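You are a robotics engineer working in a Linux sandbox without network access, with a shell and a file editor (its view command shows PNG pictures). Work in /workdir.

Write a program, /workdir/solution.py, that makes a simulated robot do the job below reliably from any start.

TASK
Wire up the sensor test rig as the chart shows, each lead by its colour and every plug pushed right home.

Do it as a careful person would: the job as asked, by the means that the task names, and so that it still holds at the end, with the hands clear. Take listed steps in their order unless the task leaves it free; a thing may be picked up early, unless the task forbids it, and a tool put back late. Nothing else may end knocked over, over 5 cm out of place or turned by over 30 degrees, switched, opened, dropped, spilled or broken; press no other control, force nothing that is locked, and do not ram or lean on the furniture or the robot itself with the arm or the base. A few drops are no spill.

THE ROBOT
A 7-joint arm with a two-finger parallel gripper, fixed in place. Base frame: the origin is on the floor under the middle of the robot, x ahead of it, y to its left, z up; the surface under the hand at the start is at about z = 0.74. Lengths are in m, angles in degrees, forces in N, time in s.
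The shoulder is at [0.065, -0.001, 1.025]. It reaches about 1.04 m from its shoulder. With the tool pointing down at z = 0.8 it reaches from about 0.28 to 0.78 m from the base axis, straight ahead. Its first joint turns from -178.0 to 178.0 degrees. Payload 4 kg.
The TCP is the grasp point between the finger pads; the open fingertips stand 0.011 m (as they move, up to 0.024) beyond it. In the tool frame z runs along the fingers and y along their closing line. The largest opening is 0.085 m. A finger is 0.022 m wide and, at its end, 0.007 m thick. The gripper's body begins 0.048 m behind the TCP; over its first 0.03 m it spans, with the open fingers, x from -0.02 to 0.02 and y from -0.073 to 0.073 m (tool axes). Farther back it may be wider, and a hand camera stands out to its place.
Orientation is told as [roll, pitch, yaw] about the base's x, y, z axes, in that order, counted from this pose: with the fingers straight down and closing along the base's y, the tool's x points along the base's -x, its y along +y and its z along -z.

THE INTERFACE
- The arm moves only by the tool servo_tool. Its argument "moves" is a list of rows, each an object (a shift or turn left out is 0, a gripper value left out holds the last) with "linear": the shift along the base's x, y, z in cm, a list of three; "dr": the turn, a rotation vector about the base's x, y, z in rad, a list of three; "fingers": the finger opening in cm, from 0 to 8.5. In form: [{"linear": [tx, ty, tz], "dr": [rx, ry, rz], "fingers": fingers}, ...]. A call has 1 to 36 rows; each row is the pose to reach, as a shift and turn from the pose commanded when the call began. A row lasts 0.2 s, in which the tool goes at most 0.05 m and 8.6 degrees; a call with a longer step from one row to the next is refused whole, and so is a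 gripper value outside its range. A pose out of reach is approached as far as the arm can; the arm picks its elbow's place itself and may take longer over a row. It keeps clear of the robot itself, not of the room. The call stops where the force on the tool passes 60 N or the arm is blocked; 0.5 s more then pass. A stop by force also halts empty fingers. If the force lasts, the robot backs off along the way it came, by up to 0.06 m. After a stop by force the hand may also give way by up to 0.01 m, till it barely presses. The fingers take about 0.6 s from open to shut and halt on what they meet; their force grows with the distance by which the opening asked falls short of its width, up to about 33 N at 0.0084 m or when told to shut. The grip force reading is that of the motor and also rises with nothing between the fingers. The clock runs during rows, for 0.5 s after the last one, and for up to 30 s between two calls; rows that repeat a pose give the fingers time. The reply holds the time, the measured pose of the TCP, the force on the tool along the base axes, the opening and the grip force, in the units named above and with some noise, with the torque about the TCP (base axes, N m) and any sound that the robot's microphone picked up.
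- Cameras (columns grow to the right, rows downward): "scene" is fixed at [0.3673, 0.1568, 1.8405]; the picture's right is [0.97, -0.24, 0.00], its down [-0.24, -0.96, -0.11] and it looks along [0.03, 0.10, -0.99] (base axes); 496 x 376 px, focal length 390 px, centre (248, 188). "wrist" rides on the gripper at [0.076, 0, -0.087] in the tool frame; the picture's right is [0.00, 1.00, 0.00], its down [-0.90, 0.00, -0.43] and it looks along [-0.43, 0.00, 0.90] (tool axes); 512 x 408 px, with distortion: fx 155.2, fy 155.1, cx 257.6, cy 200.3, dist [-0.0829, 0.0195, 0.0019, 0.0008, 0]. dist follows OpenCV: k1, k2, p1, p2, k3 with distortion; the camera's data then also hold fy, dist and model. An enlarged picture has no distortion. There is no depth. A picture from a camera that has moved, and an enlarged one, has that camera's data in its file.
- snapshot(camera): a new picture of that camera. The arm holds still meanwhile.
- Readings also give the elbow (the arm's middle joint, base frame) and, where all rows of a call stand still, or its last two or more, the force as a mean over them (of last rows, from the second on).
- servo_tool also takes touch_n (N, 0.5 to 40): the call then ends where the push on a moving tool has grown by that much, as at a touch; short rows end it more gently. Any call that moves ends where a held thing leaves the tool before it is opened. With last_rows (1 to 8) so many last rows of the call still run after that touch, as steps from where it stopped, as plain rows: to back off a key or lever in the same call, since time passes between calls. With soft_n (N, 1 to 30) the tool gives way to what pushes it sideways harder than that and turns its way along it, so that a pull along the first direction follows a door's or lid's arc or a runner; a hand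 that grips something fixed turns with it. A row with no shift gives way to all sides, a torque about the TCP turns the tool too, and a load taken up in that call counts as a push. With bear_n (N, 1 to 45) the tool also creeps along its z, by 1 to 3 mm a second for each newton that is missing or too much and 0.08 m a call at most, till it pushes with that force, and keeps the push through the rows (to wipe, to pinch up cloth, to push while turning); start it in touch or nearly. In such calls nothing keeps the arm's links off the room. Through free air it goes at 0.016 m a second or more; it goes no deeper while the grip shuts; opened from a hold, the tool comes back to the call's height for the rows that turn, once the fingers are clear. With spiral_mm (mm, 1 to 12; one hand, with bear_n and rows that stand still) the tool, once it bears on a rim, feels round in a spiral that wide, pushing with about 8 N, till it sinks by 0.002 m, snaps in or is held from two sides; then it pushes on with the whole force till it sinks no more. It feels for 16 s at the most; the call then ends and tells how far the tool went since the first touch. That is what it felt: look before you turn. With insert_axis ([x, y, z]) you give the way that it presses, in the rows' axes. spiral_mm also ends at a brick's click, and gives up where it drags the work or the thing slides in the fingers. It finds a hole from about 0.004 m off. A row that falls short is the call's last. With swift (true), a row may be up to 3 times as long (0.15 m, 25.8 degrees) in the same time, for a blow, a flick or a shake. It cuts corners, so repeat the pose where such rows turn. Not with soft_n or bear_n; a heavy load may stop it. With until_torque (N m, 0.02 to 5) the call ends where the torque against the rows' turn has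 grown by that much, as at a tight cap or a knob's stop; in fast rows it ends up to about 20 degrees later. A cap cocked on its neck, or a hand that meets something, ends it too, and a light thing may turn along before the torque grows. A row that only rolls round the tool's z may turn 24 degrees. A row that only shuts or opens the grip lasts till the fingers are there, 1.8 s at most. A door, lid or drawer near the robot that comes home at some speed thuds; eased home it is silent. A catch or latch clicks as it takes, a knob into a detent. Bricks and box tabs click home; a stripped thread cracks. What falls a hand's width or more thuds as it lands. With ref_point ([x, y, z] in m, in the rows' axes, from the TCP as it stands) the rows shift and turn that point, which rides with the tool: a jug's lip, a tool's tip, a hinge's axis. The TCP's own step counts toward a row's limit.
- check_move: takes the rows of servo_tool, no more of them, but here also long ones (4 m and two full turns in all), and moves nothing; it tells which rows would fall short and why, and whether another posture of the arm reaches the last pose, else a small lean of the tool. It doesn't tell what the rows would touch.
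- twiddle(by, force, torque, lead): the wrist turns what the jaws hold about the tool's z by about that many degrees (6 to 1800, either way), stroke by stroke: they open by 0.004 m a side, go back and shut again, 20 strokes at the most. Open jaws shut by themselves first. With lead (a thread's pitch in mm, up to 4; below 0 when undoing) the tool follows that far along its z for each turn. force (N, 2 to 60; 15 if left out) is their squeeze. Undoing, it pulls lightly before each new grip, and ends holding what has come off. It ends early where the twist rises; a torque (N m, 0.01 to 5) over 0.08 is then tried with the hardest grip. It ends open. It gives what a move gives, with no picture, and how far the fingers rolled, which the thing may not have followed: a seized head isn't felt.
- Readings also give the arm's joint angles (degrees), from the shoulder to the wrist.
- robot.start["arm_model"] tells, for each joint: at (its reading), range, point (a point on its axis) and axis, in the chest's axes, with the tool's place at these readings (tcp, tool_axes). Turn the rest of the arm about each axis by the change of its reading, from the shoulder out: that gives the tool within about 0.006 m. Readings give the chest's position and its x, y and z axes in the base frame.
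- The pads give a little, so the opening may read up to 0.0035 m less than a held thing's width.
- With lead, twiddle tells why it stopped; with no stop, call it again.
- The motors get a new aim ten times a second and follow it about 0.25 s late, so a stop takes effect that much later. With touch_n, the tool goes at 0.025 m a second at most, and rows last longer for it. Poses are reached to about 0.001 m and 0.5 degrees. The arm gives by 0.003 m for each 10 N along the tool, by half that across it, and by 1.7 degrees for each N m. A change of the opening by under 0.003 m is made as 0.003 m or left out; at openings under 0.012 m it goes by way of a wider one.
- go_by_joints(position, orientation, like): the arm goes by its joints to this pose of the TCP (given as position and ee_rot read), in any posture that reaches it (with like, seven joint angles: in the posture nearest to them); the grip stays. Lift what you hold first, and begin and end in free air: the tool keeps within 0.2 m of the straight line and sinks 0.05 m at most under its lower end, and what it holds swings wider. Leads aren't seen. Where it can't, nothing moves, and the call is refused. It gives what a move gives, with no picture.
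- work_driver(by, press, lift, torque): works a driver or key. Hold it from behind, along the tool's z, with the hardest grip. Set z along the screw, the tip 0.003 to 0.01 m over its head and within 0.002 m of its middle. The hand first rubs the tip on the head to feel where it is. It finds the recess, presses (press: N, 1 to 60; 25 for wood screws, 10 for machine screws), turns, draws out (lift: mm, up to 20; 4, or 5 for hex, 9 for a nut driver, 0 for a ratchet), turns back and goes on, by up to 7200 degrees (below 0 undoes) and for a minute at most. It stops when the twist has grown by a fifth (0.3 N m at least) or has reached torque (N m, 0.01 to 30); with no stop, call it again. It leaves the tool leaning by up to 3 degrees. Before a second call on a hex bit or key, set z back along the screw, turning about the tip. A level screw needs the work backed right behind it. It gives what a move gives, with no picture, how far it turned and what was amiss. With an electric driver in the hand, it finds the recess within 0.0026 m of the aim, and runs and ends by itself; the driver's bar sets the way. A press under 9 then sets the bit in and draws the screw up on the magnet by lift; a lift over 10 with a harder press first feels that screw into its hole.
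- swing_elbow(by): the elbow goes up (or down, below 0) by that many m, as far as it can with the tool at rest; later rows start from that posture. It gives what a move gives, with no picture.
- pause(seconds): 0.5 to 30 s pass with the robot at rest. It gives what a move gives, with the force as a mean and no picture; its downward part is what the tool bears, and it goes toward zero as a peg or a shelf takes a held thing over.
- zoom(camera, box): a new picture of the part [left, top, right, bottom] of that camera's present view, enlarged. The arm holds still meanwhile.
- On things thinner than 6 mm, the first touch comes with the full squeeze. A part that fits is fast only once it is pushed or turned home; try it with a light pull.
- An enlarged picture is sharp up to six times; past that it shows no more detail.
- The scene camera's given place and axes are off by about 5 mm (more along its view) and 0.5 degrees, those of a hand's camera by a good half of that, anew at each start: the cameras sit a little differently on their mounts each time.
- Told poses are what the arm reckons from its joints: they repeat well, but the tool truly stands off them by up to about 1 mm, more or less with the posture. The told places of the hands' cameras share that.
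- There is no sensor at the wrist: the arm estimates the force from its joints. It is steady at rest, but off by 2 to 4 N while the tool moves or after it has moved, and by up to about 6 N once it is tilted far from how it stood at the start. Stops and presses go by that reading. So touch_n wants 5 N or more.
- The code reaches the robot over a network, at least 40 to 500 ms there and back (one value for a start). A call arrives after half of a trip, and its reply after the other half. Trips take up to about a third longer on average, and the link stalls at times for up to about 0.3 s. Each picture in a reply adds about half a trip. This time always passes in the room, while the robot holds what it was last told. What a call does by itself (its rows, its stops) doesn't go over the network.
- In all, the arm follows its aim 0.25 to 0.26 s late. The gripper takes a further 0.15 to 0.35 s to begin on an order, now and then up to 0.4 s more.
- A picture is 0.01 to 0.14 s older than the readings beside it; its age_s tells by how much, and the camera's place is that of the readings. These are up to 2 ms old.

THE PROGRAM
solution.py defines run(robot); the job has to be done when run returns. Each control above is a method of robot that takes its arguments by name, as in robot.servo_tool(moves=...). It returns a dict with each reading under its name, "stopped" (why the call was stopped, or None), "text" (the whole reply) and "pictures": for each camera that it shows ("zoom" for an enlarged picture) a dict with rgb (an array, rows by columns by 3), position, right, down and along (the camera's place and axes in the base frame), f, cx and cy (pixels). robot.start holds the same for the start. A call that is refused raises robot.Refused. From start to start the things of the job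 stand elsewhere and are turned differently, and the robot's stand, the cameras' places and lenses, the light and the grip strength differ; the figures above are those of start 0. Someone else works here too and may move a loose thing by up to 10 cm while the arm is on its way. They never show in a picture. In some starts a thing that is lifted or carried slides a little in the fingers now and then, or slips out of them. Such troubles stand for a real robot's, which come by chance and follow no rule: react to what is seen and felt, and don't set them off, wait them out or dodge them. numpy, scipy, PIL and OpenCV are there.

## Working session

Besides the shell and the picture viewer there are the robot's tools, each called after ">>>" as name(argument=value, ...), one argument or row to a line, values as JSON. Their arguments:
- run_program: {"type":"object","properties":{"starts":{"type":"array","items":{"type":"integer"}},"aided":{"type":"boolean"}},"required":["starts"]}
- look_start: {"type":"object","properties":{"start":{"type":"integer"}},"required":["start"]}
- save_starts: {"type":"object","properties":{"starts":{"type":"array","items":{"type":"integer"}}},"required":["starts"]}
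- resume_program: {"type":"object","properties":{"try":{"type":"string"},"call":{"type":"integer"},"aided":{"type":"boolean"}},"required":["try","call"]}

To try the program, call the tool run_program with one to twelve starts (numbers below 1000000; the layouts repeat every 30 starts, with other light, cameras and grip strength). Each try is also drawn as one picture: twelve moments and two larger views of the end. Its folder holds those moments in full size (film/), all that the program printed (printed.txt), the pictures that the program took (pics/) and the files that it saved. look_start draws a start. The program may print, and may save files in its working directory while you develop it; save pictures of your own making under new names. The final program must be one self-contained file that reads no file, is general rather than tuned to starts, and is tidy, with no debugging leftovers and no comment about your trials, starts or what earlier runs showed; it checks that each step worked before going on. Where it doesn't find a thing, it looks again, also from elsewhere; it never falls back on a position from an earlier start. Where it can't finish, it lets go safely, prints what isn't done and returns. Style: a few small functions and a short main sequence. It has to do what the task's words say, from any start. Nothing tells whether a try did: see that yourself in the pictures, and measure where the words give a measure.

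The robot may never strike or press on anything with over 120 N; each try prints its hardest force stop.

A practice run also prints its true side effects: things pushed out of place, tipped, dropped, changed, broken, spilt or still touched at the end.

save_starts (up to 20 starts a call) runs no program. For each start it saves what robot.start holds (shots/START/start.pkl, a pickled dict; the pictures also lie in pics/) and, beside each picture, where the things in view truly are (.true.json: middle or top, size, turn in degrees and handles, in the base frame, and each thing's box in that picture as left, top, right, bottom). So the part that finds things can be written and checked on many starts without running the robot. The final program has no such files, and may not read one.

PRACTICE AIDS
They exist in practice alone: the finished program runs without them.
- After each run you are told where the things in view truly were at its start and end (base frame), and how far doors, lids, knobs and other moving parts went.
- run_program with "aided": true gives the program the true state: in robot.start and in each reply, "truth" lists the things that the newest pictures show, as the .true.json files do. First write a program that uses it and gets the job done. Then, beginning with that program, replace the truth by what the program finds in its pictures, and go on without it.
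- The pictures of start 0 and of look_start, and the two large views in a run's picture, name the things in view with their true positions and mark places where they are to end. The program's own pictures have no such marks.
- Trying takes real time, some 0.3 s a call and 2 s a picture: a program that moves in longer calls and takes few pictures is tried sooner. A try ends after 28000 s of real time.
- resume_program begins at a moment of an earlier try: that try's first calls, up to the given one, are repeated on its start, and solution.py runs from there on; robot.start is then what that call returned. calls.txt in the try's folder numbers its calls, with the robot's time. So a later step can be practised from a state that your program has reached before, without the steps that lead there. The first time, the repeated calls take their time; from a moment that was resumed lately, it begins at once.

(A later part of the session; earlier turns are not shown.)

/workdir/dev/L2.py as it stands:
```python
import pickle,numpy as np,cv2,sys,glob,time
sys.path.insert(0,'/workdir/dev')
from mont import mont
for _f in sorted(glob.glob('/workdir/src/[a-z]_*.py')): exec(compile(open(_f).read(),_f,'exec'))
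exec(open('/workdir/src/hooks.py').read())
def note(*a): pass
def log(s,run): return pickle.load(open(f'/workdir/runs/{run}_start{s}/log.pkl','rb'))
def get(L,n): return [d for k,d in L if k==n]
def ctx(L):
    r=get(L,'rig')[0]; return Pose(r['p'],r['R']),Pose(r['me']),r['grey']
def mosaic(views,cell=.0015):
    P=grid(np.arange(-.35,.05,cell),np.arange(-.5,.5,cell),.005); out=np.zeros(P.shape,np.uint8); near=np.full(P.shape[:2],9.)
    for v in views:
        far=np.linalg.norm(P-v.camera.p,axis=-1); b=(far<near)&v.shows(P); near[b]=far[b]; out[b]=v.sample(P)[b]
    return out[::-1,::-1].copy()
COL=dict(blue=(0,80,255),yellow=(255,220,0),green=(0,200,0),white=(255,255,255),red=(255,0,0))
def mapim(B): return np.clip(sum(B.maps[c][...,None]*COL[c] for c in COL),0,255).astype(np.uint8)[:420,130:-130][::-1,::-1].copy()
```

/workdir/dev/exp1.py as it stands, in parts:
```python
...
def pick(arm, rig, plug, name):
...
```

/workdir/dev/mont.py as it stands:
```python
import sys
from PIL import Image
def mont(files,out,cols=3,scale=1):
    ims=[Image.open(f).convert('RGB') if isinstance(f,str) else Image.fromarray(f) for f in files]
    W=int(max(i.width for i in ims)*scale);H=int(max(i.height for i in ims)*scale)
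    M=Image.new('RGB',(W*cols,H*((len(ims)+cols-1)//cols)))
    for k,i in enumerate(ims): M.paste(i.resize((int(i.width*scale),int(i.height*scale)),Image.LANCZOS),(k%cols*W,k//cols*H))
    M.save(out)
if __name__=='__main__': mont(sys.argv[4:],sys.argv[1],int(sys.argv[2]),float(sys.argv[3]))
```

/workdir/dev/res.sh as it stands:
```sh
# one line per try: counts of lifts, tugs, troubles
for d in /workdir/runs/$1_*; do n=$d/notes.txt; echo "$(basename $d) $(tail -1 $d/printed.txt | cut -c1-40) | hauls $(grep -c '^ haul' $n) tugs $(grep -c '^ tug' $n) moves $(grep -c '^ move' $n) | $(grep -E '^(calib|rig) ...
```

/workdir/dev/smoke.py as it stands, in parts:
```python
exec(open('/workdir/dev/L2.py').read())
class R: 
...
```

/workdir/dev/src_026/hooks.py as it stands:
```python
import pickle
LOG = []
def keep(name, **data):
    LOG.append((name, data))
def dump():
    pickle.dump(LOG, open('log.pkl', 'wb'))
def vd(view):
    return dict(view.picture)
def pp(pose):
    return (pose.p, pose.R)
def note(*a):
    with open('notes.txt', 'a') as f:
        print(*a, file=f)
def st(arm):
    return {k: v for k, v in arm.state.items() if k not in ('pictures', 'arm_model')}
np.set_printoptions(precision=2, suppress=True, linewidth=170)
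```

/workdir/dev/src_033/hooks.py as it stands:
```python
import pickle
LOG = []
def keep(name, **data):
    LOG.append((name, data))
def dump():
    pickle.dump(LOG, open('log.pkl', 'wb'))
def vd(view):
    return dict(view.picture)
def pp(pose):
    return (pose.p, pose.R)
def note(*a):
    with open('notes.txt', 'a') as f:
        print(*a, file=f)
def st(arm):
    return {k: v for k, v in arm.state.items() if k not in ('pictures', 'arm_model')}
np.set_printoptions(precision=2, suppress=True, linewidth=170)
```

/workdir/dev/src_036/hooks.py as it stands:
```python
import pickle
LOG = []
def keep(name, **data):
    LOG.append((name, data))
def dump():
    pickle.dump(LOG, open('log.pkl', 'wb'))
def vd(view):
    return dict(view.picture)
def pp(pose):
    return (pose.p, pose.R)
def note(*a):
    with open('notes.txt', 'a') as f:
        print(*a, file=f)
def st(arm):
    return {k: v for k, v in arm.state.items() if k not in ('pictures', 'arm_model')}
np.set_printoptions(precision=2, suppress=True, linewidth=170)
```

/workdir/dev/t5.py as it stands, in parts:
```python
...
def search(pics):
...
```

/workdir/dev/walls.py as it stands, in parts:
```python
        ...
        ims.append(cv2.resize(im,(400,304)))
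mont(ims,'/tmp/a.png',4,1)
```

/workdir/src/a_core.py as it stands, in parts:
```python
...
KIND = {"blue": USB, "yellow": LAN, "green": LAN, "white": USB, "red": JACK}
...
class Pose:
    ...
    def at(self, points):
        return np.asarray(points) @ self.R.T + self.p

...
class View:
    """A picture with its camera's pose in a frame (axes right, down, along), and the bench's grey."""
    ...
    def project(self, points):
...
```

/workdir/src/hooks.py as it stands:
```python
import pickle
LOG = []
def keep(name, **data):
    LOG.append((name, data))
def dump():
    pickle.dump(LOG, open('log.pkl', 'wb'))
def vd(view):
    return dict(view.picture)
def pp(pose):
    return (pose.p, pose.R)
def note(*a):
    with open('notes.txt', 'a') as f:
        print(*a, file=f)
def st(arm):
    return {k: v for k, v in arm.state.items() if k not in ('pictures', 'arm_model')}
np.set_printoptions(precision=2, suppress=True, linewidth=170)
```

>>> run_program(
  starts=[60,61,62,63,64,65,66,67,68,69,71,72],
  aided=false,
)

```text
start 60: the program ran to its end; ended at 1561 s after 630 calls; force stops 0; side effects: none; picture: runs/037_start60/film.png
truly, at the start (base frame, m): blue lead middle [0.509, 0.111, 0.743]; blue plug middle [0.502, 0.235, 0.744], turned -21.0 degrees; blue plug middle [0.598, 0.197, 0.744], turned -21.0 degrees; yellow lead middle [0.141, 0.551, 0.743]; yellow plug middle [0.222, 0.648, 0.746], turned -64.0 degrees; yellow plug middle [0.267, 0.554, 0.746], turned -64.0 degrees; green lead middle [0.37, 0.298, 0.743]; green plug middle [0.434, 0.414, 0.746], turned -60.0 degrees; green plug middle [0.486, 0.324, 0.746], turned -60.0 degrees; white lead middle [0.207, 0.362, 0.743]; white plug middle [0.292, 0.452, 0.744],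 turned -68.0 degrees; white plug middle [0.331, 0.356, 0.744], turned -68.0 degrees; red lead middle [0.694, 0.014, 0.743]; red plug middle [0.691, 0.138, 0.745], turned -23.0 degrees; red plug middle [0.786, 0.098, 0.745], turned -23.0 degrees
truly, at the end (base frame, m): blue lead middle [0.292, 0.44, 0.763]; blue plug middle [0.294, 0.584, 0.782], turned -45.0 degrees; blue plug middle [0.436, 0.443, 0.782], turned -45.0 degrees; yellow lead middle [0.338, 0.389, 0.76]; yellow plug middle [0.367, 0.516, 0.782], turned -45.0 degrees; yellow plug middle [0.466, 0.416, 0.782], turned -45.0 degrees; green lead middle [0.481, 0.248, 0.761]; green plug middle [0.494, 0.388, 0.782], turned -45.0 degrees; green plug middle [0.608, 0.275, 0.782], turned -45.0 degrees; white lead middle [0.518, 0.214, 0.762]; white plug middle [0.521, 0.358, 0.782], turned -45.0 degrees; white plug middle [0.661, 0.218, 0.782], turned -45.0 degrees; red lead middle [0.569, 0.174, 0.764]; red plug middle [0.549, 0.33, 0.782], turned -45.0 degrees; red plug middle [0.722, 0.156, 0.783], turned -45.0 degrees; parcel tape roll middle [0.99, -0.099, 0.764], turned 135.0 degrees
All ten plugs are home.

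start 61: the program ran to its end; ended at 1473 s after 610 calls; force stops 0; side effects: none; picture: runs/037_start61/film.png
truly, at the start (base frame, m): blue lead middle [0.532, 0.064, 0.743]; blue plug middle [0.526, 0.188, 0.744], turned -22.0 degrees; blue plug middle [0.623, 0.149, 0.744], turned -22.0 degrees; yellow lead middle [0.297, 0.344, 0.743]; yellow plug middle [0.336, 0.464, 0.746], turned -42.0 degrees; yellow plug middle [0.413, 0.394, 0.746], turned -42.0 degrees; green lead middle [0.433, 0.236, 0.743]; green plug middle [0.497, 0.345, 0.746], turned -55.0 degrees; green plug middle [0.557, 0.26, 0.746], turned -55.0 degrees; white lead middle [0.316, 0.196, 0.742]; white plug middle [0.37, 0.308, 0.744], turned -50.0 degrees; white plug middle [0.436, 0.228, 0.745], turned -50.0 degrees; red lead middle [0.664, -0.026, 0.743]; red plug middle [0.704, 0.092, 0.745], turned -43.0 degrees; red plug middle [0.78, 0.021, 0.745], turned -43.0 degrees
truly, at the end (base frame, m): blue lead middle [0.327, 0.405, 0.763]; blue plug middle [0.329, 0.549, 0.782], turned -45.0 degrees; blue plug middle [0.471, 0.407, 0.782], turned -45.0 degrees; yellow lead middle [0.372, 0.354, 0.76]; yellow plug middle [0.402, 0.48, 0.781], turned -45.0 degrees; yellow plug middle [0.501, 0.381, 0.781], turned -45.0 degrees; green lead middle [0.509, 0.22, 0.761]; green plug middle [0.53, 0.353, 0.782], turned -45.0 degrees; green plug middle [0.643, 0.24, 0.782], turned -45.0 degrees; white lead middle [0.553, 0.179, 0.762]; white plug middle [0.556, 0.322, 0.782], turned -45.0 degrees; white plug middle [0.696, 0.182, 0.782], turned -45.0 degrees; red lead middle [0.603, 0.139, 0.764]; red plug middle [0.584, 0.294, 0.783], turned -44.0 degrees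; red plug middle [0.758, 0.121, 0.782], turned -45.0 degrees; parcel tape roll middle [1.025, -0.134, 0.764], turned 135.0 degrees
All ten plugs are home.

start 62: the program ran to its end; ended at 1714 s after 676 calls; force stops 0; side effects: none; picture: runs/037_start62/film.png
truly, at the start (base frame, m): blue lead middle [0.383, 0.146, 0.743]; blue plug middle [0.487, 0.215, 0.745], turned -80.0 degrees; blue plug middle [0.503, 0.11, 0.744], turned -82.0 degrees; yellow lead middle [0.15, 0.35, 0.742]; yellow plug middle [0.239, 0.44, 0.746], turned -69.0 degrees; yellow plug middle [0.276, 0.343, 0.746], turned -69.0 degrees; green lead middle [0.448, 0.176, 0.745]; green plug middle [0.467, 0.299, 0.746], turned -35.0 degrees; green plug middle [0.558, 0.244, 0.746], turned -35.0 degrees; white lead middle [0.415, 0.256, 0.743]; white plug middle [0.476, 0.364, 0.744], turned -54.0 degrees; white plug middle [0.537, 0.28, 0.744], turned -54.0 degrees; red lead middle [0.684, -0.03, 0.743]; red plug middle [0.761, 0.068, 0.745], turned -63.0 degrees; red plug middle [0.808, -0.025, 0.745], turned -63.0 degrees
truly, at the end (base frame, m): blue lead middle [0.363, 0.37, 0.762]; blue plug middle [0.365, 0.513, 0.782], turned -45.0 degrees; blue plug middle [0.506, 0.372, 0.782], turned -45.0 degrees; yellow lead middle [0.407, 0.318, 0.76]; yellow plug middle [0.438, 0.445, 0.781], turned -45.0 degrees; yellow plug middle [0.537, 0.346, 0.782], turned -45.0 degrees; green lead middle [0.545, 0.183, 0.76]; green plug middle [0.565, 0.317, 0.781], turned -45.0 degrees; green plug middle [0.678, 0.204, 0.781], turned -45.0 degrees; white lead middle [0.588, 0.144, 0.761]; white plug middle [0.591, 0.287, 0.782], turned -45.0 degrees; white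 plug middle [0.731, 0.147, 0.782], turned -45.0 degrees; red lead middle [0.638, 0.105, 0.761]; red plug middle [0.62, 0.259, 0.782], turned -45.0 degrees; red plug middle [0.793, 0.086, 0.782], turned -45.0 degrees; parcel tape roll middle [1.061, -0.17, 0.764], turned 135.0 degrees
All ten plugs are home.

start 63: the program ran to its end; ended at 1786 s after 700 calls; force stops 0; side effects: none; picture: runs/037_start63/film.png
truly, at the start (base frame, m): blue lead middle [0.312, -0.34, 0.743]; blue plug middle [0.431, -0.301, 0.744], turned -95.0 degrees; blue plug middle [0.418, -0.406, 0.744], turned -97.0 degrees; yellow lead middle [0.341, 0.109, 0.743]; yellow plug middle [0.457, 0.16, 0.746], turned -91.0 degrees; yellow plug middle [0.455, 0.056, 0.746], turned -91.0 degrees; green lead middle [0.362, -0.292, 0.744]; green plug middle [0.467, -0.248, 0.746], turned -81.0 degrees; green plug middle [0.483, -0.35, 0.746], turned -81.0 degrees; white lead middle [0.342, -0.016, 0.743]; white plug middle [0.464, 0.006, 0.744], turned -105.0 degrees; white plug middle [0.438, -0.095, 0.744], turned -105.0 degrees; red lead middle [0.335, -0.441, 0.745]; red plug middle [0.416, -0.329, 0.748], turned -55.0 degrees; red plug middle [0.452, -0.448, 0.745], turned -60.0 degrees
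truly, at the end (base frame, m): blue lead middle [0.417, 0.005, 0.764]; blue plug middle [0.521, 0.105, 0.782], turned -90.0 degrees; blue plug middle [0.521, -0.095, 0.782], turned -90.0 degrees; yellow lead middle [0.413, -0.062, 0.76]; yellow plug middle [0.524, -0.135, 0.781], turned -90.0 degrees; green lead middle [0.417, -0.238, 0.76]; green plug middle [0.524, -0.175, 0.782], turned -90.0 degrees; green plug middle [0.524, -0.335, 0.781], turned -90.0 degrees; white lead middle [0.418, -0.314, 0.76]; white plug middle [0.521, -0.215, 0.782], turned -90.0 degrees; white plug middle [0.521, -0.413, 0.782], turned -90.0 degrees; red lead middle [0.425, -0.378, 0.763]; red plug middle [0.521, -0.255, 0.782], turned -89.0 degrees; red plug middle [0.521, -0.5, 0.781], turned -90.0 degrees; parcel tape roll middle [0.53, -0.87, 0.764], turned 90.0 degrees; red log book middle [0.83, -0.615, 0.749], turned -98.0 degrees
All ten plugs are home.

start 64: the program ran to its end; ended at 1580 s after 647 calls; force stops 0; side effects: none; picture: runs/037_start64/film.png
truly, at the start (base frame, m): blue lead middle [0.606, 0.066, 0.744]; blue plug middle [0.597, 0.189, 0.744], turned -20.0 degrees; blue plug middle [0.694, 0.153, 0.744], turned -20.0 degrees; yellow lead middle [0.321, 0.426, 0.743]; yellow plug middle [0.384, 0.523, 0.746], turned -48.0 degrees; yellow plug middle [0.453, 0.446, 0.746], turned -48.0 degrees; green lead middle [0.473, 0.192, 0.743]; green plug middle [0.514, 0.311, 0.746], turned -43.0 degrees; green plug middle [0.59, 0.24, 0.746], turned -43.0 degrees; white lead middle [0.317, 0.317, 0.743]; white plug middle [0.412, 0.398, 0.744], turned -74.0 degrees; white plug middle [0.44, 0.298, 0.744], turned -74.0 degrees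; red lead middle [0.606, -0.035, 0.742]; red plug middle [0.607, 0.09, 0.745], turned -25.0 degrees; red plug middle [0.701, 0.045, 0.745], turned -26.0 degrees
truly, at the end (base frame, m): blue lead middle [0.397, 0.405, 0.764]; blue plug middle [0.4, 0.549, 0.782], turned -45.0 degrees; blue plug middle [0.542, 0.407, 0.782], turned -45.0 degrees; yellow lead middle [0.435, 0.363, 0.761]; yellow plug middle [0.473, 0.48, 0.782], turned -45.0 degrees; yellow plug middle [0.572, 0.381, 0.782], turned -45.0 degrees; green lead middle [0.581, 0.218, 0.761]; green plug middle [0.6, 0.353, 0.782], turned -45.0 degrees; green plug middle [0.714, 0.24, 0.782], turned -45.0 degrees; white lead middle [0.623, 0.179, 0.763]; white plug middle [0.627, 0.322, 0.782], turned -45.0 degrees; white plug middle [0.767, 0.182, 0.781], turned -45.0 degrees; red lead middle [0.674, 0.14, 0.761]; red plug middle [0.655, 0.294, 0.782], turned -45.0 degrees; red plug middle [0.828, 0.121, 0.782], turned -45.0 degrees; parcel tape roll middle [1.096, -0.134, 0.764], turned 135.0 degrees
All ten plugs are home.

start 65: the program ran to its end; ended at 1868 s after 769 calls; force stops 0; side effects: none; picture: runs/037_start65/film.png
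truly, at the start (base frame, m): blue lead middle [0.252, -0.232, 0.743]; blue plug middle [0.36, -0.171, 0.744], turned -86.0 degrees; blue plug middle [0.368, -0.275, 0.744], turned -85.0 degrees; yellow lead middle [0.297, 0.078, 0.744]; yellow plug middle [0.402, 0.149, 0.746], turned -79.0 degrees; yellow plug middle [0.42, 0.047, 0.746], turned -82.0 degrees; green lead middle [0.34, -0.286, 0.743]; green plug middle [0.445, -0.215, 0.746], turned -80.0 degrees; green plug middle [0.463, -0.318, 0.746], turned -80.0 degrees; white lead middle [0.358, 0.007, 0.743]; white plug middle [0.481, -0.009, 0.744], turned -122.0 degrees; white plug middle [0.426, -0.097, 0.744], turned -122.0 degrees; red lead middle [0.377, -0.56, 0.743]; red plug middle [0.481, -0.491, 0.745], turned -81.0 degrees; red plug middle [0.497, -0.594, 0.745], turned -81.0 degrees; wiring chart middle [0.806, -0.251, 0.873], turned -101.0 degrees
truly, at the end (base frame, m): blue lead middle [0.418, 0.006, 0.762]; blue plug middle [0.521, 0.105, 0.782], turned -90.0 degrees; blue plug middle [0.521, -0.095, 0.782], turned -90.0 degrees; yellow lead middle [0.413, -0.063, 0.761]; yellow plug middle [0.524, 0.005, 0.782], turned -90.0 degrees; yellow plug middle [0.524, -0.135, 0.782], turned -90.0 degrees; green lead middle [0.415, -0.257, 0.76]; green plug middle [0.524, -0.175, 0.782], turned -90.0 degrees; green plug middle [0.524, -0.335, 0.782], turned -90.0 degrees; white lead middle [0.417, -0.313, 0.763]; white plug middle [0.521, -0.215, 0.782], turned -90.0 degrees; white plug middle [0.521, -0.413, 0.782], turned -90.0 degrees; red lead middle [0.425, -0.377, 0.762]; red plug middle [0.521, -0.255, 0.782], turned -90.0 degrees; red plug middle [0.521, -0.5, 0.782], turned -90.0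 degrees; parcel tape roll middle [0.53, -0.87, 0.764], turned 90.0 degrees
All ten plugs are home.

start 66: the program ran to its end; ended at 2042 s after 715 calls; force stops 0; side effects: none; picture: runs/037_start66/film.png
truly, at the start (base frame, m): blue lead middle [0.4, 0.214, 0.743]; blue plug middle [0.463, 0.321, 0.744], turned -55.0 degrees; blue plug middle [0.523, 0.235, 0.744], turned -55.0 degrees; yellow lead middle [0.274, 0.384, 0.744]; yellow plug middle [0.29, 0.504, 0.746], turned -40.0 degrees; yellow plug middle [0.384, 0.454, 0.746], turned -30.0 degrees; green lead middle [0.469, 0.172, 0.744]; green plug middle [0.512, 0.291, 0.746], turned -44.0 degrees; green plug middle [0.587, 0.218, 0.746], turned -44.0 degrees; white lead middle [0.279, 0.365, 0.743]; white plug middle [0.336, 0.475, 0.744], turned -46.0 degrees; white plug middle [0.4, 0.393, 0.744], turned -50.0 degrees; red lead middle [0.632, -0.002, 0.743]; red plug middle [0.657, 0.12, 0.745], turned -36.0 degrees; red plug middle [0.741, 0.058, 0.745], turned -36.0 degrees; wiring chart middle [0.706, 0.567, 0.873], turned -34.0 degrees
truly, at the end (base frame, m): blue lead middle [0.292, 0.441, 0.759]; blue plug middle [0.294, 0.584, 0.781], turned -45.0 degrees; blue plug middle [0.436, 0.443, 0.782], turned -45.0 degrees; yellow lead middle [0.34, 0.387, 0.761]; yellow plug middle [0.367, 0.516, 0.782], turned -45.0 degrees; yellow plug middle [0.466, 0.416, 0.782], turned -45.0 degrees; green lead middle [0.474, 0.255, 0.758]; green plug middle [0.494, 0.388, 0.782], turned -45.0 degrees; green plug middle [0.608, 0.275, 0.782], turned -45.0 degrees; white lead middle [0.517, 0.214, 0.762]; white plug middle [0.521, 0.358, 0.782], turned -45.0 degrees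; white plug middle [0.661, 0.218, 0.782], turned -45.0 degrees; red lead middle [0.567, 0.175, 0.765]; red plug middle [0.549, 0.329, 0.783], turned -45.0 degrees; red plug middle [0.722, 0.156, 0.782], turned -45.0 degrees; parcel tape roll middle [0.99, -0.099, 0.764], turned 135.0 degrees
All ten plugs are home.

start 67: the program ran to its end; ended at 2193 s after 729 calls; force stops 1, the hardest at 60 N; side effects: none; picture: runs/037_start67/film.png
truly, at the start (base frame, m): blue lead middle [0.436, 0.139, 0.743]; blue plug middle [0.514, 0.246, 0.744], turned -64.0 degrees; blue plug middle [0.55, 0.145, 0.744], turned -49.0 degrees; yellow lead middle [0.205, 0.368, 0.743]; yellow plug middle [0.269, 0.476, 0.746], turned -55.0 degrees; yellow plug middle [0.329, 0.391, 0.746], turned -55.0 degrees; green lead middle [0.415, 0.146, 0.744]; green plug middle [0.469, 0.259, 0.746], turned -50.0 degrees; green plug middle [0.537, 0.18, 0.746], turned -51.0 degrees; white lead middle [0.298, 0.274, 0.743]; white plug middle [0.379, 0.369, 0.744], turned -65.0 degrees; white plug middle [0.423, 0.274, 0.744], turned -65.0 degrees; red lead middle [0.678, -0.087, 0.743]; red plug middle [0.644, 0.033, 0.745], turned -9.0 degrees; red plug middle [0.747, 0.017, 0.745], turned -9.0 degrees
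truly, at the end (base frame, m): blue lead middle [0.327, 0.334, 0.764]; blue plug middle [0.33, 0.478, 0.782], turned -45.0 degrees; blue plug middle [0.471, 0.337, 0.782], turned -45.0 degrees; yellow lead middle [0.373, 0.282, 0.761]; yellow plug middle [0.403, 0.409, 0.782], turned -45.0 degrees; yellow plug middle [0.502, 0.31, 0.782], turned -45.0 degrees; green lead middle [0.511, 0.147, 0.76]; green plug middle [0.53, 0.282, 0.782], turned -45.0 degrees; green plug middle [0.643, 0.169, 0.782], turned -45.0 degrees; white lead middle [0.553, 0.108, 0.763]; white plug middle [0.556, 0.252, 0.782], turned -45.0 degrees; white plug middle [0.696, 0.112, 0.782], turned -45.0 degrees; red lead middle [0.603, 0.069, 0.762]; red plug middle [0.584, 0.224, 0.782], turned -45.0 degrees; red plug middle [0.758, 0.05, 0.782], turned -45.0 degrees; parcel tape roll middle [1.025, -0.205, 0.764], turned 135.0 degrees
All ten plugs are home.

start 68: the program ran to its end; ended at 1773 s after 687 calls; force stops 0; side effects: none; picture: runs/037_start68/film.png
truly, at the start (base frame, m): blue lead middle [0.421, 0.171, 0.745]; blue plug middle [0.428, 0.301, 0.744], turned -24.0 degrees; blue plug middle [0.524, 0.236, 0.745], turned -26.0 degrees; yellow lead middle [0.225, 0.289, 0.743]; yellow plug middle [0.195, 0.411, 0.746], turned -11.0 degrees; yellow plug middle [0.297, 0.392, 0.746], turned -10.0 degrees; green lead middle [0.356, 0.215, 0.743]; green plug middle [0.407, 0.33, 0.746], turned -46.0 degrees; green plug middle [0.477, 0.252, 0.746], turned -48.0 degrees; white lead middle [0.3, 0.36, 0.743]; white plug middle [0.327, 0.481, 0.744], turned -38.0 degrees; white plug middle [0.41, 0.418, 0.744], turned -38.0 degrees; red lead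 middle [0.524, 0.13, 0.743]; red plug middle [0.607, 0.222, 0.745], turned -67.0 degrees; red plug middle [0.649, 0.127, 0.745], turned -66.0 degrees
truly, at the end (base frame, m): blue lead middle [0.292, 0.441, 0.762]; blue plug middle [0.294, 0.584, 0.782], turned -45.0 degrees; blue plug middle [0.436, 0.443, 0.782], turned -45.0 degrees; yellow lead middle [0.336, 0.389, 0.76]; yellow plug middle [0.367, 0.515, 0.782], turned -45.0 degrees; yellow plug middle [0.466, 0.416, 0.781], turned -45.0 degrees; green lead middle [0.476, 0.255, 0.758]; green plug middle [0.494, 0.388, 0.782], turned -45.0 degrees; green plug middle [0.607, 0.275, 0.781], turned -45.0 degrees; white lead middle [0.517, 0.214, 0.762]; white plug middle [0.521, 0.358, 0.782], turned -45.0 degrees; white plug middle [0.661, 0.218, 0.782], turned -45.0 degrees; red lead middle [0.568, 0.175, 0.76]; red plug middle [0.549, 0.329, 0.781], turned -45.0 degrees; red plug middle [0.722, 0.156, 0.782], turned -45.0 degrees; wiring chart middle [0.721, 0.49, 0.873], turned -45.0 degrees
All ten plugs are home.

start 69: the program ran to its end; ended at 1828 s after 657 calls; force stops 0; side effects: none; picture: runs/037_start69/film.png
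truly, at the start (base frame, m): blue lead middle [0.505, 0.082, 0.743]; blue plug middle [0.549, 0.198, 0.744], turned -46.0 degrees; blue plug middle [0.622, 0.124, 0.744], turned -46.0 degrees; yellow lead middle [0.07, 0.376, 0.743]; yellow plug middle [0.172, 0.45, 0.746], turned -78.0 degrees; yellow plug middle [0.193, 0.349, 0.746], turned -78.0 degrees; green lead middle [0.331, 0.254, 0.743]; green plug middle [0.378, 0.375, 0.746], turned -46.0 degrees; green plug middle [0.446, 0.294, 0.746], turned -39.0 degrees; white lead middle [0.383, 0.185, 0.744]; white plug middle [0.38, 0.309, 0.744], turned -23.0 degrees; white plug middle [0.476, 0.268, 0.744], turned -23.0 degrees; red lead middle [0.593, 0.003, 0.743]; red plug middle [0.658, 0.11, 0.745], turned -56.0 degrees; red plug middle [0.716, 0.024, 0.745], turned -56.0 degrees; wiring chart middle [0.742, 0.406, 0.873], turned -47.0 degrees
truly, at the end (base frame, m): blue lead middle [0.293, 0.37, 0.76]; blue plug middle [0.294, 0.513, 0.782], turned -45.0 degrees; blue plug middle [0.436, 0.372, 0.782], turned -45.0 degrees; yellow lead middle [0.34, 0.315, 0.76]; yellow plug middle [0.367, 0.445, 0.781], turned -45.0 degrees; yellow plug middle [0.466, 0.346, 0.781], turned -45.0 degrees; green lead middle [0.473, 0.184, 0.76]; green plug middle [0.494, 0.317, 0.781], turned -45.0 degrees; green plug middle [0.608, 0.204, 0.782], turned -45.0 degrees; white lead middle [0.517, 0.144, 0.761]; white plug middle [0.521, 0.287, 0.782], turned -45.0 degrees; white plug middle [0.661, 0.147, 0.782], turned -45.0 degrees; red lead middle [0.568, 0.105, 0.76]; red plug middle [0.549, 0.259, 0.782], turned -45.0 degrees; red plug middle [0.722, 0.086, 0.782], turned -45.0 degrees; wiring chart middle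 [0.742, 0.406, 0.873], turned -47.0 degrees
All ten plugs are home.

start 71: the program ran to its end; ended at 2180 s after 862 calls; force stops 0; side effects: none; picture: runs/037_start71/film.png
truly, at the start (base frame, m): blue lead middle [0.443, 0.122, 0.744]; blue plug middle [0.457, 0.245, 0.744], turned -32.0 degrees; blue plug middle [0.546, 0.191, 0.744], turned -32.0 degrees; yellow lead middle [0.185, 0.294, 0.741]; yellow plug middle [0.265, 0.392, 0.746], turned -64.0 degrees; yellow plug middle [0.311, 0.298, 0.746], turned -64.0 degrees; green lead middle [0.43, 0.217, 0.743]; green plug middle [0.471, 0.336, 0.746], turned -44.0 degrees; green plug middle [0.547, 0.264, 0.746], turned -44.0 degrees; white lead middle [0.314, 0.306, 0.743]; white plug middle [0.338, 0.428, 0.744], turned -36.0 degrees; white plug middle [0.423, 0.367, 0.744], turned -36.0 degrees; red lead middle [0.64, 0.034, 0.743]; red plug middle [0.735, 0.115, 0.745], turned -74.0 degrees; red plug middle [0.764, 0.015, 0.745], turned -74.0 degrees
truly, at the end (base frame, m): blue lead middle [0.327, 0.405, 0.763]; blue plug middle [0.329, 0.549, 0.782], turned -45.0 degrees; blue plug middle [0.471, 0.407, 0.782], turned -45.0 degrees; yellow lead middle [0.375, 0.352, 0.76]; yellow plug middle [0.402, 0.48, 0.782], turned -45.0 degrees; yellow plug middle [0.501, 0.381, 0.782], turned -45.0 degrees; green lead middle [0.513, 0.216, 0.76]; green plug middle [0.53, 0.353, 0.782], turned -45.0 degrees; green plug middle [0.643, 0.24, 0.782], turned -45.0 degrees; white lead middle [0.552, 0.179, 0.763]; white plug middle [0.556, 0.322, 0.782], turned -45.0 degrees; white plug middle [0.696, 0.182, 0.782], turned -45.0 degrees; red lead middle [0.603, 0.14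, 0.763]; red plug middle [0.584, 0.294, 0.783], turned -45.0 degrees; red plug middle [0.757, 0.121, 0.782], turned -45.0 degrees; parcel tape roll middle [1.025, -0.134, 0.764], turned 135.0 degrees
All ten plugs are home.

start 72: the program ran to its end; ended at 1978 s after 771 calls; force stops 0; side effects: none; picture: runs/037_start72/film.png
truly, at the start (base frame, m): blue lead middle [0.43, 0.142, 0.743]; blue plug middle [0.473, 0.258, 0.744], turned -45.0 degrees; blue plug middle [0.546, 0.185, 0.744], turned -45.0 degrees; yellow lead middle [0.175, 0.333, 0.742]; yellow plug middle [0.199, 0.457, 0.746], turned -35.0 degrees; yellow plug middle [0.284, 0.397, 0.746], turned -35.0 degrees; green lead middle [0.473, 0.215, 0.748]; green plug middle [0.546, 0.302, 0.746], turned -55.0 degrees; green plug middle [0.606, 0.217, 0.746], turned -55.0 degrees; white lead middle [0.315, 0.328, 0.742]; white plug middle [0.362, 0.449, 0.744], turned -52.0 degrees; white plug middle [0.426, 0.367, 0.744], turned -52.0 degrees; red lead middle [0.693, -0.047, 0.743]; red plug middle [0.709, 0.077, 0.745], turned -32.0 degrees; red plug middle [0.797, 0.021, 0.745], turned -32.0 degrees
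truly, at the end (base frame, m): blue lead middle [0.327, 0.405, 0.764]; blue plug middle [0.329, 0.549, 0.782], turned -45.0 degrees; blue plug middle [0.471, 0.407, 0.782], turned -45.0 degrees; yellow lead middle [0.372, 0.354, 0.761]; yellow plug middle [0.403, 0.48, 0.782], turned -45.0 degrees; yellow plug middle [0.502, 0.381, 0.782], turned -45.0 degrees; green lead middle [0.499, 0.235, 0.764]; green plug middle [0.53, 0.353, 0.782], turned -45.0 degrees; green plug middle [0.643, 0.24, 0.782], turned -45.0 degrees; white lead middle [0.56, 0.174, 0.761]; white plug middle [0.556, 0.322, 0.782], turned -45.0 degrees; white plug middle [0.696, 0.182, 0.782], turned -45.0 degrees; red lead middle [0.602, 0.139, 0.767]; red plug middle [0.584, 0.294, 0.782], turned -45.0 degrees; red plug middle [0.758, 0.121, 0.782], turned -45.0 degrees; wiring chart middle [0.762, 0.479, 0.873], turned -57.0 degrees
All ten plugs are home.
```

```bash
cd /workdir; cp -r src dev/src_037; sh dev/res.sh 037; grep -n -B14 -A10 "STOP" runs/037_start67/notes.txt | cut -c1-230; grep -h "STOP\|short\|spiral" runs/037_*/notes.txt | cut -c1-200; cat > /tmp/v.py <<'E'
exec(open('/workdir/dev/L2.py').read())
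ims=[]
for s in (63,):
    L=log(s,'037'); S=get(L,'seated')[-20:][1::2]
    for d in S:
        im=cv2.resize(np.asarray(d['pic']['rgb']),(256,204)); cv2.putText(im,f"{s} {d['socket']}",(4,196),0,.5,(255,255,0),1); ims.append(im)
mont(ims,'/tmp/a.png',5,1)
E
python /tmp/v.py
```

```text
037_start60 All ten plugs are home. | hauls 6 tugs 0 moves 10 | 1.952 10  z 739.41 | 
037_start61 All ten plugs are home. | hauls 2 tugs 0 moves 12 | 2.19 10  z 740.7 | 
037_start62 All ten plugs are home. | hauls 2 tugs 0 moves 14 | 1.949 10  z 739.79 | 
037_start63 All ten plugs are home. | hauls 5 tugs 0 moves 13 | 1.892 10  z 740.64 | 
037_start64 All ten plugs are home. | hauls 2 tugs 0 moves 13 | 2.384 10  z 740.9 |  1 something is in the way of the fingers at the white plug;
037_start65 All ten plugs are home. | hauls 1 tugs 0 moves 18 | 2.015 10  z 740.3 |  1 the plug did not go into its socket;
037_start66 All ten plugs are home. | hauls 5 tugs 0 moves 14 | 2.1410  z 740.86 | 
037_start67 All ten plugs are home. | hauls 4 tugs 0 moves 16 | 2.328 10  z 740.73 |  2 something is in the way of the fingers at the blue plug; 1 the fingers did not close on the white plug's sides;
037_start68 All ten plugs are home. | hauls 3 tugs 0 moves 15 | 2.30 10  z 740.45 |  2 the fingers did not close on the white plug's sides;
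037_start69 All ten plugs are home. | hauls 2 tugs 0 moves 14 | 2.04 10  z 739.52 | 
037_start71 All ten plugs are home. | hauls 4 tugs 0 moves 17 | 2.174 10  z 740.11 | 
037_start72 All ten plugs are home. | hauls 4 tugs 0 moves 13 | 2.152 10  z 738.12 | 
153- move white [ -86.31 -225.08] 25 -> RECEIVER cost -9.9 pitch 15 t 1477.1
154-  hover 0.78 [ -7.3  47.1  -7.9  84.4 -12.6  44.7 -99. ]
155-  down None [-0.26 -0.61  0.44] [ 0.07 -1.06 -0.2 ]
156-  grip 0.0161 [ 0.42 -0.99 -0.1 ]
157-  carried None 0.0161 [0.85 0.14 0.  ] [0.41 0.05 0.02] [   4.9   48.7    2.3   80.2  -17.9   40.8 -125.6]
158-  inhand 0.58 [ 0.   -0.    0.09] 0.0 hole [ 0.   -0.24 -0.24]
159-  push True None -4.7 [-2.05  2.2   0.8 ]
160-  work True peak [-8.56 -0.48 -1.3 ] adv [5.52 0.13 0.  ] sent [12.    0.78  4.22]
161-  seat RECEIVER 0.87 [ 1.52 -0.25  0.  ]
162-loose [] w0.85(-90,-164,-5)
163-LEAD white False None
164- move white [ -90.05 -164.22] -5 -> [-45. -40.] cost -0.4 pitch 0 t 1577.9
165-  hover 0.76 [  14.4   44.2    6.    87.2   -5.8   49.1 -146.4]
166-  down None [-0.44 -0.37  0.77] [0.43 2.69 0.1 ]
167:  STOP stopped in row 2: the force on the tool passed its limit at 60 N (the readings are from after the stop); the commanded pose is now the measured one [-0.11 -0.16  0.03] 1610.0
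168-  grip 0.0024 [0.5  1.77 0.3 ]
169- TROUBLE the fingers did not close on the white plug's sides
170-loose [] w0.90(-91,-176,-5)
171-LEAD white False None
172- move white [ -91.05 -176.22] -5 -> [-45. -40.] cost -0.5 pitch 0 t 1646.7
173-  hover 0.82 [  13.7   45.     6.4   85.7   -5.6   49.9 -145.5]
174-  down None [-0.36 -0.03  0.17] [-0.07  3.32 -0.5 ]
175-  grip 0.0161 [0.07 1.91 1.9 ]
176-  carried None 0.0161 [-0.35  1.63 -0.7 ] [-0.61  0.41 -0.72] [  28.8   44.     5.3   91.4   -4.6   44.8 -156.6]
177-  down None [ 0.56 -0.15  0.6 ] [-0.49  2.05  0.1 ]
  spiral None None -4.8 [-10.11  10.09   1.3 ]
  STOP stopped in row 5: the arm was blocked (hand on something outside); the commanded pose is now the measured one [-0.01 -0.24  0.08] 994.8
  STOP stopped in row 2: the force on the tool passed its limit at 60 N (the readings are from after the stop); the commanded pose is now the measured one [-0.11 -0.16  0.03] 1610.0
```

View /tmp/a.png

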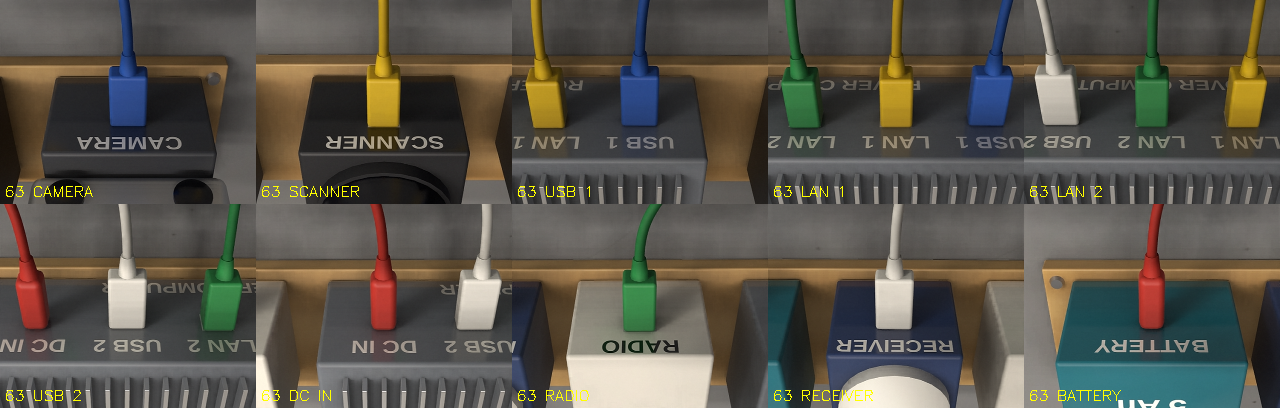

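View /workdir/runs/037_start67/film.png

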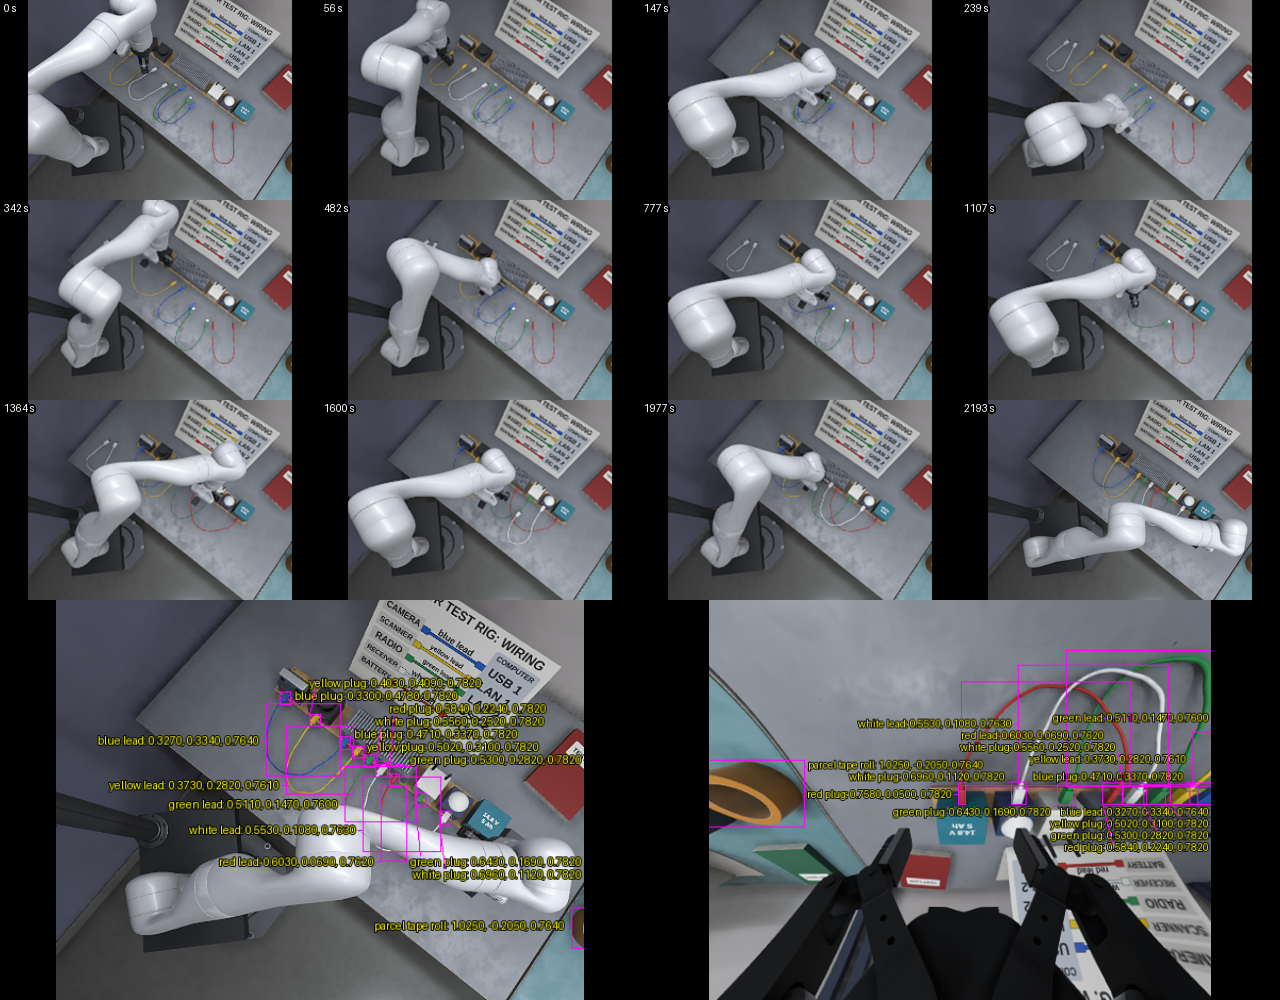

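```bash
cd /workdir; grep -n -B12 -A22 "spiral" runs/037_start65/notes.txt | cut -c1-200; echo; python - <<'E'
import glob,re
for f in sorted(glob.glob('/workdir/runs/03[367]_*/notes.txt')):
    L=open(f).read().splitlines()
    z=[l for l in L if l.startswith('rig')][0].replace('[',' ').replace(']',' ').split()[3]
    for i,l in enumerate(L):
        if l.startswith(' move') and re.search(r'pitch (0|-5) ',l):
            blk=[]
            for x in L[i+1:i+9]:
                if x.startswith('loose'): break
                blk.append(x)
            d=[x for x in blk if x.startswith('  down')]; g=[x.split()[1] for x in blk if x.startswith('  grip')]; t=[x for x in blk if 'TROUBLE' in x]
            print(f[14:26],z,re.sub(r'\s+',' ',l)[:48].ljust(48),re.findall(r'-?\d+\.\d*',d[0].split(']')[0])[-1] if d else '',g,t[0][9:50] if t else '')
E
```

```text
110-  push True snap -0.3 [-1.7  2.  -2.6]
111-  seat USB 2 0.84 [0.42 0.09 0.  ]
112-loose [] b0.97(-52,490,10) b0.86(-99,363,5) y0.91(-50,46,-20) y0.74(-123,326,35) w0.97(-46,-123,-0)
113-LEAD white False None
114- move white [ -46. -123.] 0 -> RECEIVER cost -9.8 pitch 15 t 897.8
115-  hover 0.52 [ -45.6   37.8   -4.9  105.9  -16.1   26.1 -124.6]
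116-  down None [ 0.47 -0.1   0.17] [ 0.9  1.4 -0.9]
117-  grip 0.0161 [ 1.2 -0.3 -0.8]
118-  carried None 0.0161 [0.3 0.5 0.2] [-0.24  0.31  0.04] [ -50.4   46.9   -2.    84.5  -15.    39.6 -120. ]
119-  inhand 0.48 [-0.    0.    0.16] -0.0 hole [ 0.   -0.48 -0.12]
120-  push True None -6.9 [-0.2  0.6  1. ]
121-  work False peak [-26.1    3.58   1.7 ] adv [3.4 0.4 3.1] sent [21.    3.31  6.02]
122:  spiral None None -4.8 [-10.11  10.09   1.3 ]
123-  STOP stopped in row 5: the arm was blocked (hand on something outside); the commanded pose is now the measured one [-0.01 -0.24  0.08] 994.8
124-  work False peak [ 8.31 -8.59  0.1 ] adv [ 9.7  -0.29  4.5 ] sent [42.   -1.26 10.78]
125-  carried None 0.0161 [ 1.1  1.  -1.3] [-0.34  0.13 -0.54] [ -41.6   38.8    0.6  107.5  -24.9   23.7 -119.2]
126-  down stopped in row 6: the force on the tool changed by as much as was asked; the commanded pose now lies on the row's line, as far along as the tool got [-0.1  0.1  3.8] [-0.1  1.8  0.9]
127- TROUBLE the plug did not go into its socket
128-loose [] b0.97(-52,490,10) b0.86(-99,363,5) y0.91(-50,46,-20) y0.73(-123,326,35) w0.95(-50,-125,-0)
129-LEAD white False None
130- move white [ -50. -125.] 0 -> RECEIVER cost -9.8 pitch 15 t 1043.1
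131-  hover 0.48 [ -46.1   37.7   -4.8  105.9  -16.3   26.4 -123.7]
132-  down None [0.1  0.13 0.57] [ 1.4  1.  -0.8]
133-  grip 0.0161 [ 1.2  1.2 -0.9]
134-  carried None 0.0161 [ 0.6  1.4 -1.4] [ 0.12  0.2  -1.01] [ -51.    47.    -2.7   84.8  -14.7   39.1 -120.4]
135-  inhand 0.44 [ 0.    0.   -0.02] -0.0 hole [ 0.   -0.36 -0.24]
136-  push True None -6.0 [-3.4  0.7  3.7]
137-  work False peak [-26.6    3.68   3.6 ] adv [3.4 0.8 0.1] sent [24.    4.12  4.72]
138-  seat RECEIVER 0.49 [0.17 0.17 0.  ]
139-loose [] b0.97(-53,489,10) b0.84(-100,363,5) y0.91(-49,46,-20) y0.75(-123,326,35) w0.93(-21,-232,-15)
140-LEAD white False None
141- move white [ -21.48 -231.62] -15 -> RECEIVER cost -9.8 pitch 15 t 1134.8
142-  hover 0.89 [ -45.8   44.4    1.9   89.4  -16.4   34.4 -135.7]
143-  down None [-0.61 -0.6  -0.33] [ 0.9  1.5 -1.7]
144-  grip 0.0161 [ 1.2  1.7 -1. ]

033_start20/ 740.07  move white [ -94.05 -168.22] -5 -> [-45. -40.]  0.33 ['0.0161'] 
033_start21/ 740.84  move blue [-146.48 -14.38] 15 -> [-45. 150.] co 0.56 ['0.016'] 
033_start22/ 740.64  move white [ -74.05 -180.22] -5 -> [-45. -40.]  0.16 ['0.016'] 
033_start25/ 740.33  move blue [-80.21 -34.43] -10 -> [-70. 210.] co 0.97 ['0.0161'] 
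033_start29/ 739.95  move green [ -96.3 -271.24] -10 -> [ -45. -120. 0.85 ['0.014'] 
033_start79/ 740.91  move white [ -81.21 -171.43] -10 -> [-45. -40.] 0.09 ['0.0161'] 
036_start100 739.99  move red [-154.71 -270.34] -10 -> [ -45. -340.] 0.01 ['0.0108'] 
036_start100 739.99  move green [-63.3 442.24] 10 -> [-45. 210.] cos 4.11 [] something is in the way of the fingers at
036_start100 739.99  move green [-64.3 441.24] 10 -> [-45. 210.] cos 4.01 [] something is in the way of the fingers at
036_start100 739.99  move green [-64.3 441.24] 10 -> [-45. 210.] cos 4.11 [] something is in the way of the fingers at
036_start50/ 740.36  move white [ -90.05 -166.22] -5 -> [-45. -40.]  0.64 ['0.016'] 
036_start51/ 740.38  move blue [-147.48 -13.38] 15 -> [-45. 150.] co -0.08 ['0.016'] 
036_start51/ 740.38  move white [ -93.05 -164.22] -5 -> [-45. -40.]  0.32 ['0.0028'] the fingers did not close on the white pl
036_start51/ 740.38  move white [ -92.05 -166.22] -5 -> [-45. -40.]  0.92 ['0.016'] the plug slipped out of the fingers
036_start51/ 740.38  move white [ -55.21 -118.57] 10 -> [-45. -40.]  0.32 ['0.016'] the plug could not be carried all the way
036_start52/ 739.86  move blue [-90. 56.] 0 -> [-45. 80.] cost 0.1 p 0.24 ['0.016'] 
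036_start52/ 739.86  move blue [-79.05 185.78] -5 -> [-45. 280.] cos 0.04 ['0.016'] 
036_start55/ 739.9  move blue [-75.48 -27.62] -15 -> [-45. 150.] co 1. ['0.016'] 
036_start70/ 739.99  move red [ -93.55 -243.82] 5 -> [-45. -80.] cos -0.09 ['0.0109'] 
037_start62/ 739.79  move blue [-127.53 -25.03] -35 -> [-45. 130.] c -0.59 ['0.0161'] 
037_start64/ 740.9  move white [-93.48 166.62] 15 -> [-45. -40.] co 3.5 [] something is in the way of the fingers at
037_start65/ 740.3  move yellow [-104.3 225.24] 10 -> [-45. 60.] co 0.3 ['0.014'] 
037_start65/ 740.3  move white [-92.88 70. ] -30 -> [ -45. -120.] c 0.2 ['0.0161'] 
037_start66/ 740.86  move white [-91.05 -21.22] -5 -> [-45. -40.] co 0.24 ['0.016'] 
037_start66/ 740.86  move white [ -72.48 -170.62] -15 -> [ -45. -240 1.24 ['0.016'] 
037_start66/ 740.86  move yellow [-83.83 260.45] 30 -> [-45. 180.] c -0.06 ['0.0141'] 
037_start67/ 740.73  move blue [ -79.53 -116.03] -35 -> [-45. 80.] c 6.27 [] something is in the way of the fingers at
037_start67/ 740.73  move blue [ -79.53 -116.03] -35 -> [-45. 80.] c 6.27 [] something is in the way of the fingers at
037_start67/ 740.73  move white [ -90.05 -164.22] -5 -> [-45. -40.]  0.77 ['0.0024'] the fingers did not close on the white pl
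037_start67/ 740.73  move white [ -91.05 -176.22] -5 -> [-45. -40.]  0.17 ['0.0161'] 
037_start68/ 740.45  move white [ -86. -165.] 0 -> [-45. -40.] cost  0.65 ['0.0015'] the fingers did not close on the white pl
037_start68/ 740.45  move white [ -87.05 -172.22] -5 -> [-45. -40.]  0.45 ['0.0015'] the fingers did not close on the white pl
037_start68/ 740.45  move white [ -88.21 -180.43] -10 -> [-45. -40.] 0.55 ['0.0159'] 
037_start69/ 739.52  move yellow [-134.88 323.12] 45 -> [-45. 180.]  -0.22 ['0.014'] 
```

```bash
cd /workdir; cat > /tmp/v.py <<'E'
exec(open('/workdir/dev/L2.py').read())
ims=[]
def draw(s,run,pick):
    L=log(s,run); rig,me,grey=ctx(L)
    for k,d in enumerate(get(L,'hover')):
        P=Pose(*d['pose'])
        if d['colour']=='white' and pick(P,d):
            v=View(d['pic'],rig,me,grey); im=np.asarray(d['pic']['rgb']).copy(); kd=KIND['white']
            pts=v.project(P.at([(0,.008,.004),(0,-.008,.004),(-.028,-.008,.004),(-.028,.008,.004)])).astype(np.int32)
            cv2.polylines(im,[pts],True,(255,0,255),1); cv2.putText(im,f"{s} #{k} {d['fit']:.2f}",(4,396),0,.8,(255,255,0),2); ims.append(cv2.resize(im,(384,306)))
    return L
L=draw(65,'037',lambda P,d:d['fit']<.6)
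for d in get(L,'inhand'):
    if d['socket']=='RECEIVER': ims.append(cv2.resize(np.asarray(d['pic']['rgb']),(384,306)))
for s,r in ((67,'037'),(68,'037'),(51,'036'),(50,'036')):
    draw(s,r,lambda P,d:abs(P.p[1]+.17)<.02 and P.p[0]<-.07)
mont(ims,'/tmp/a.png',4,1)
E
python /tmp/v.py
```

```text
(no output)
```

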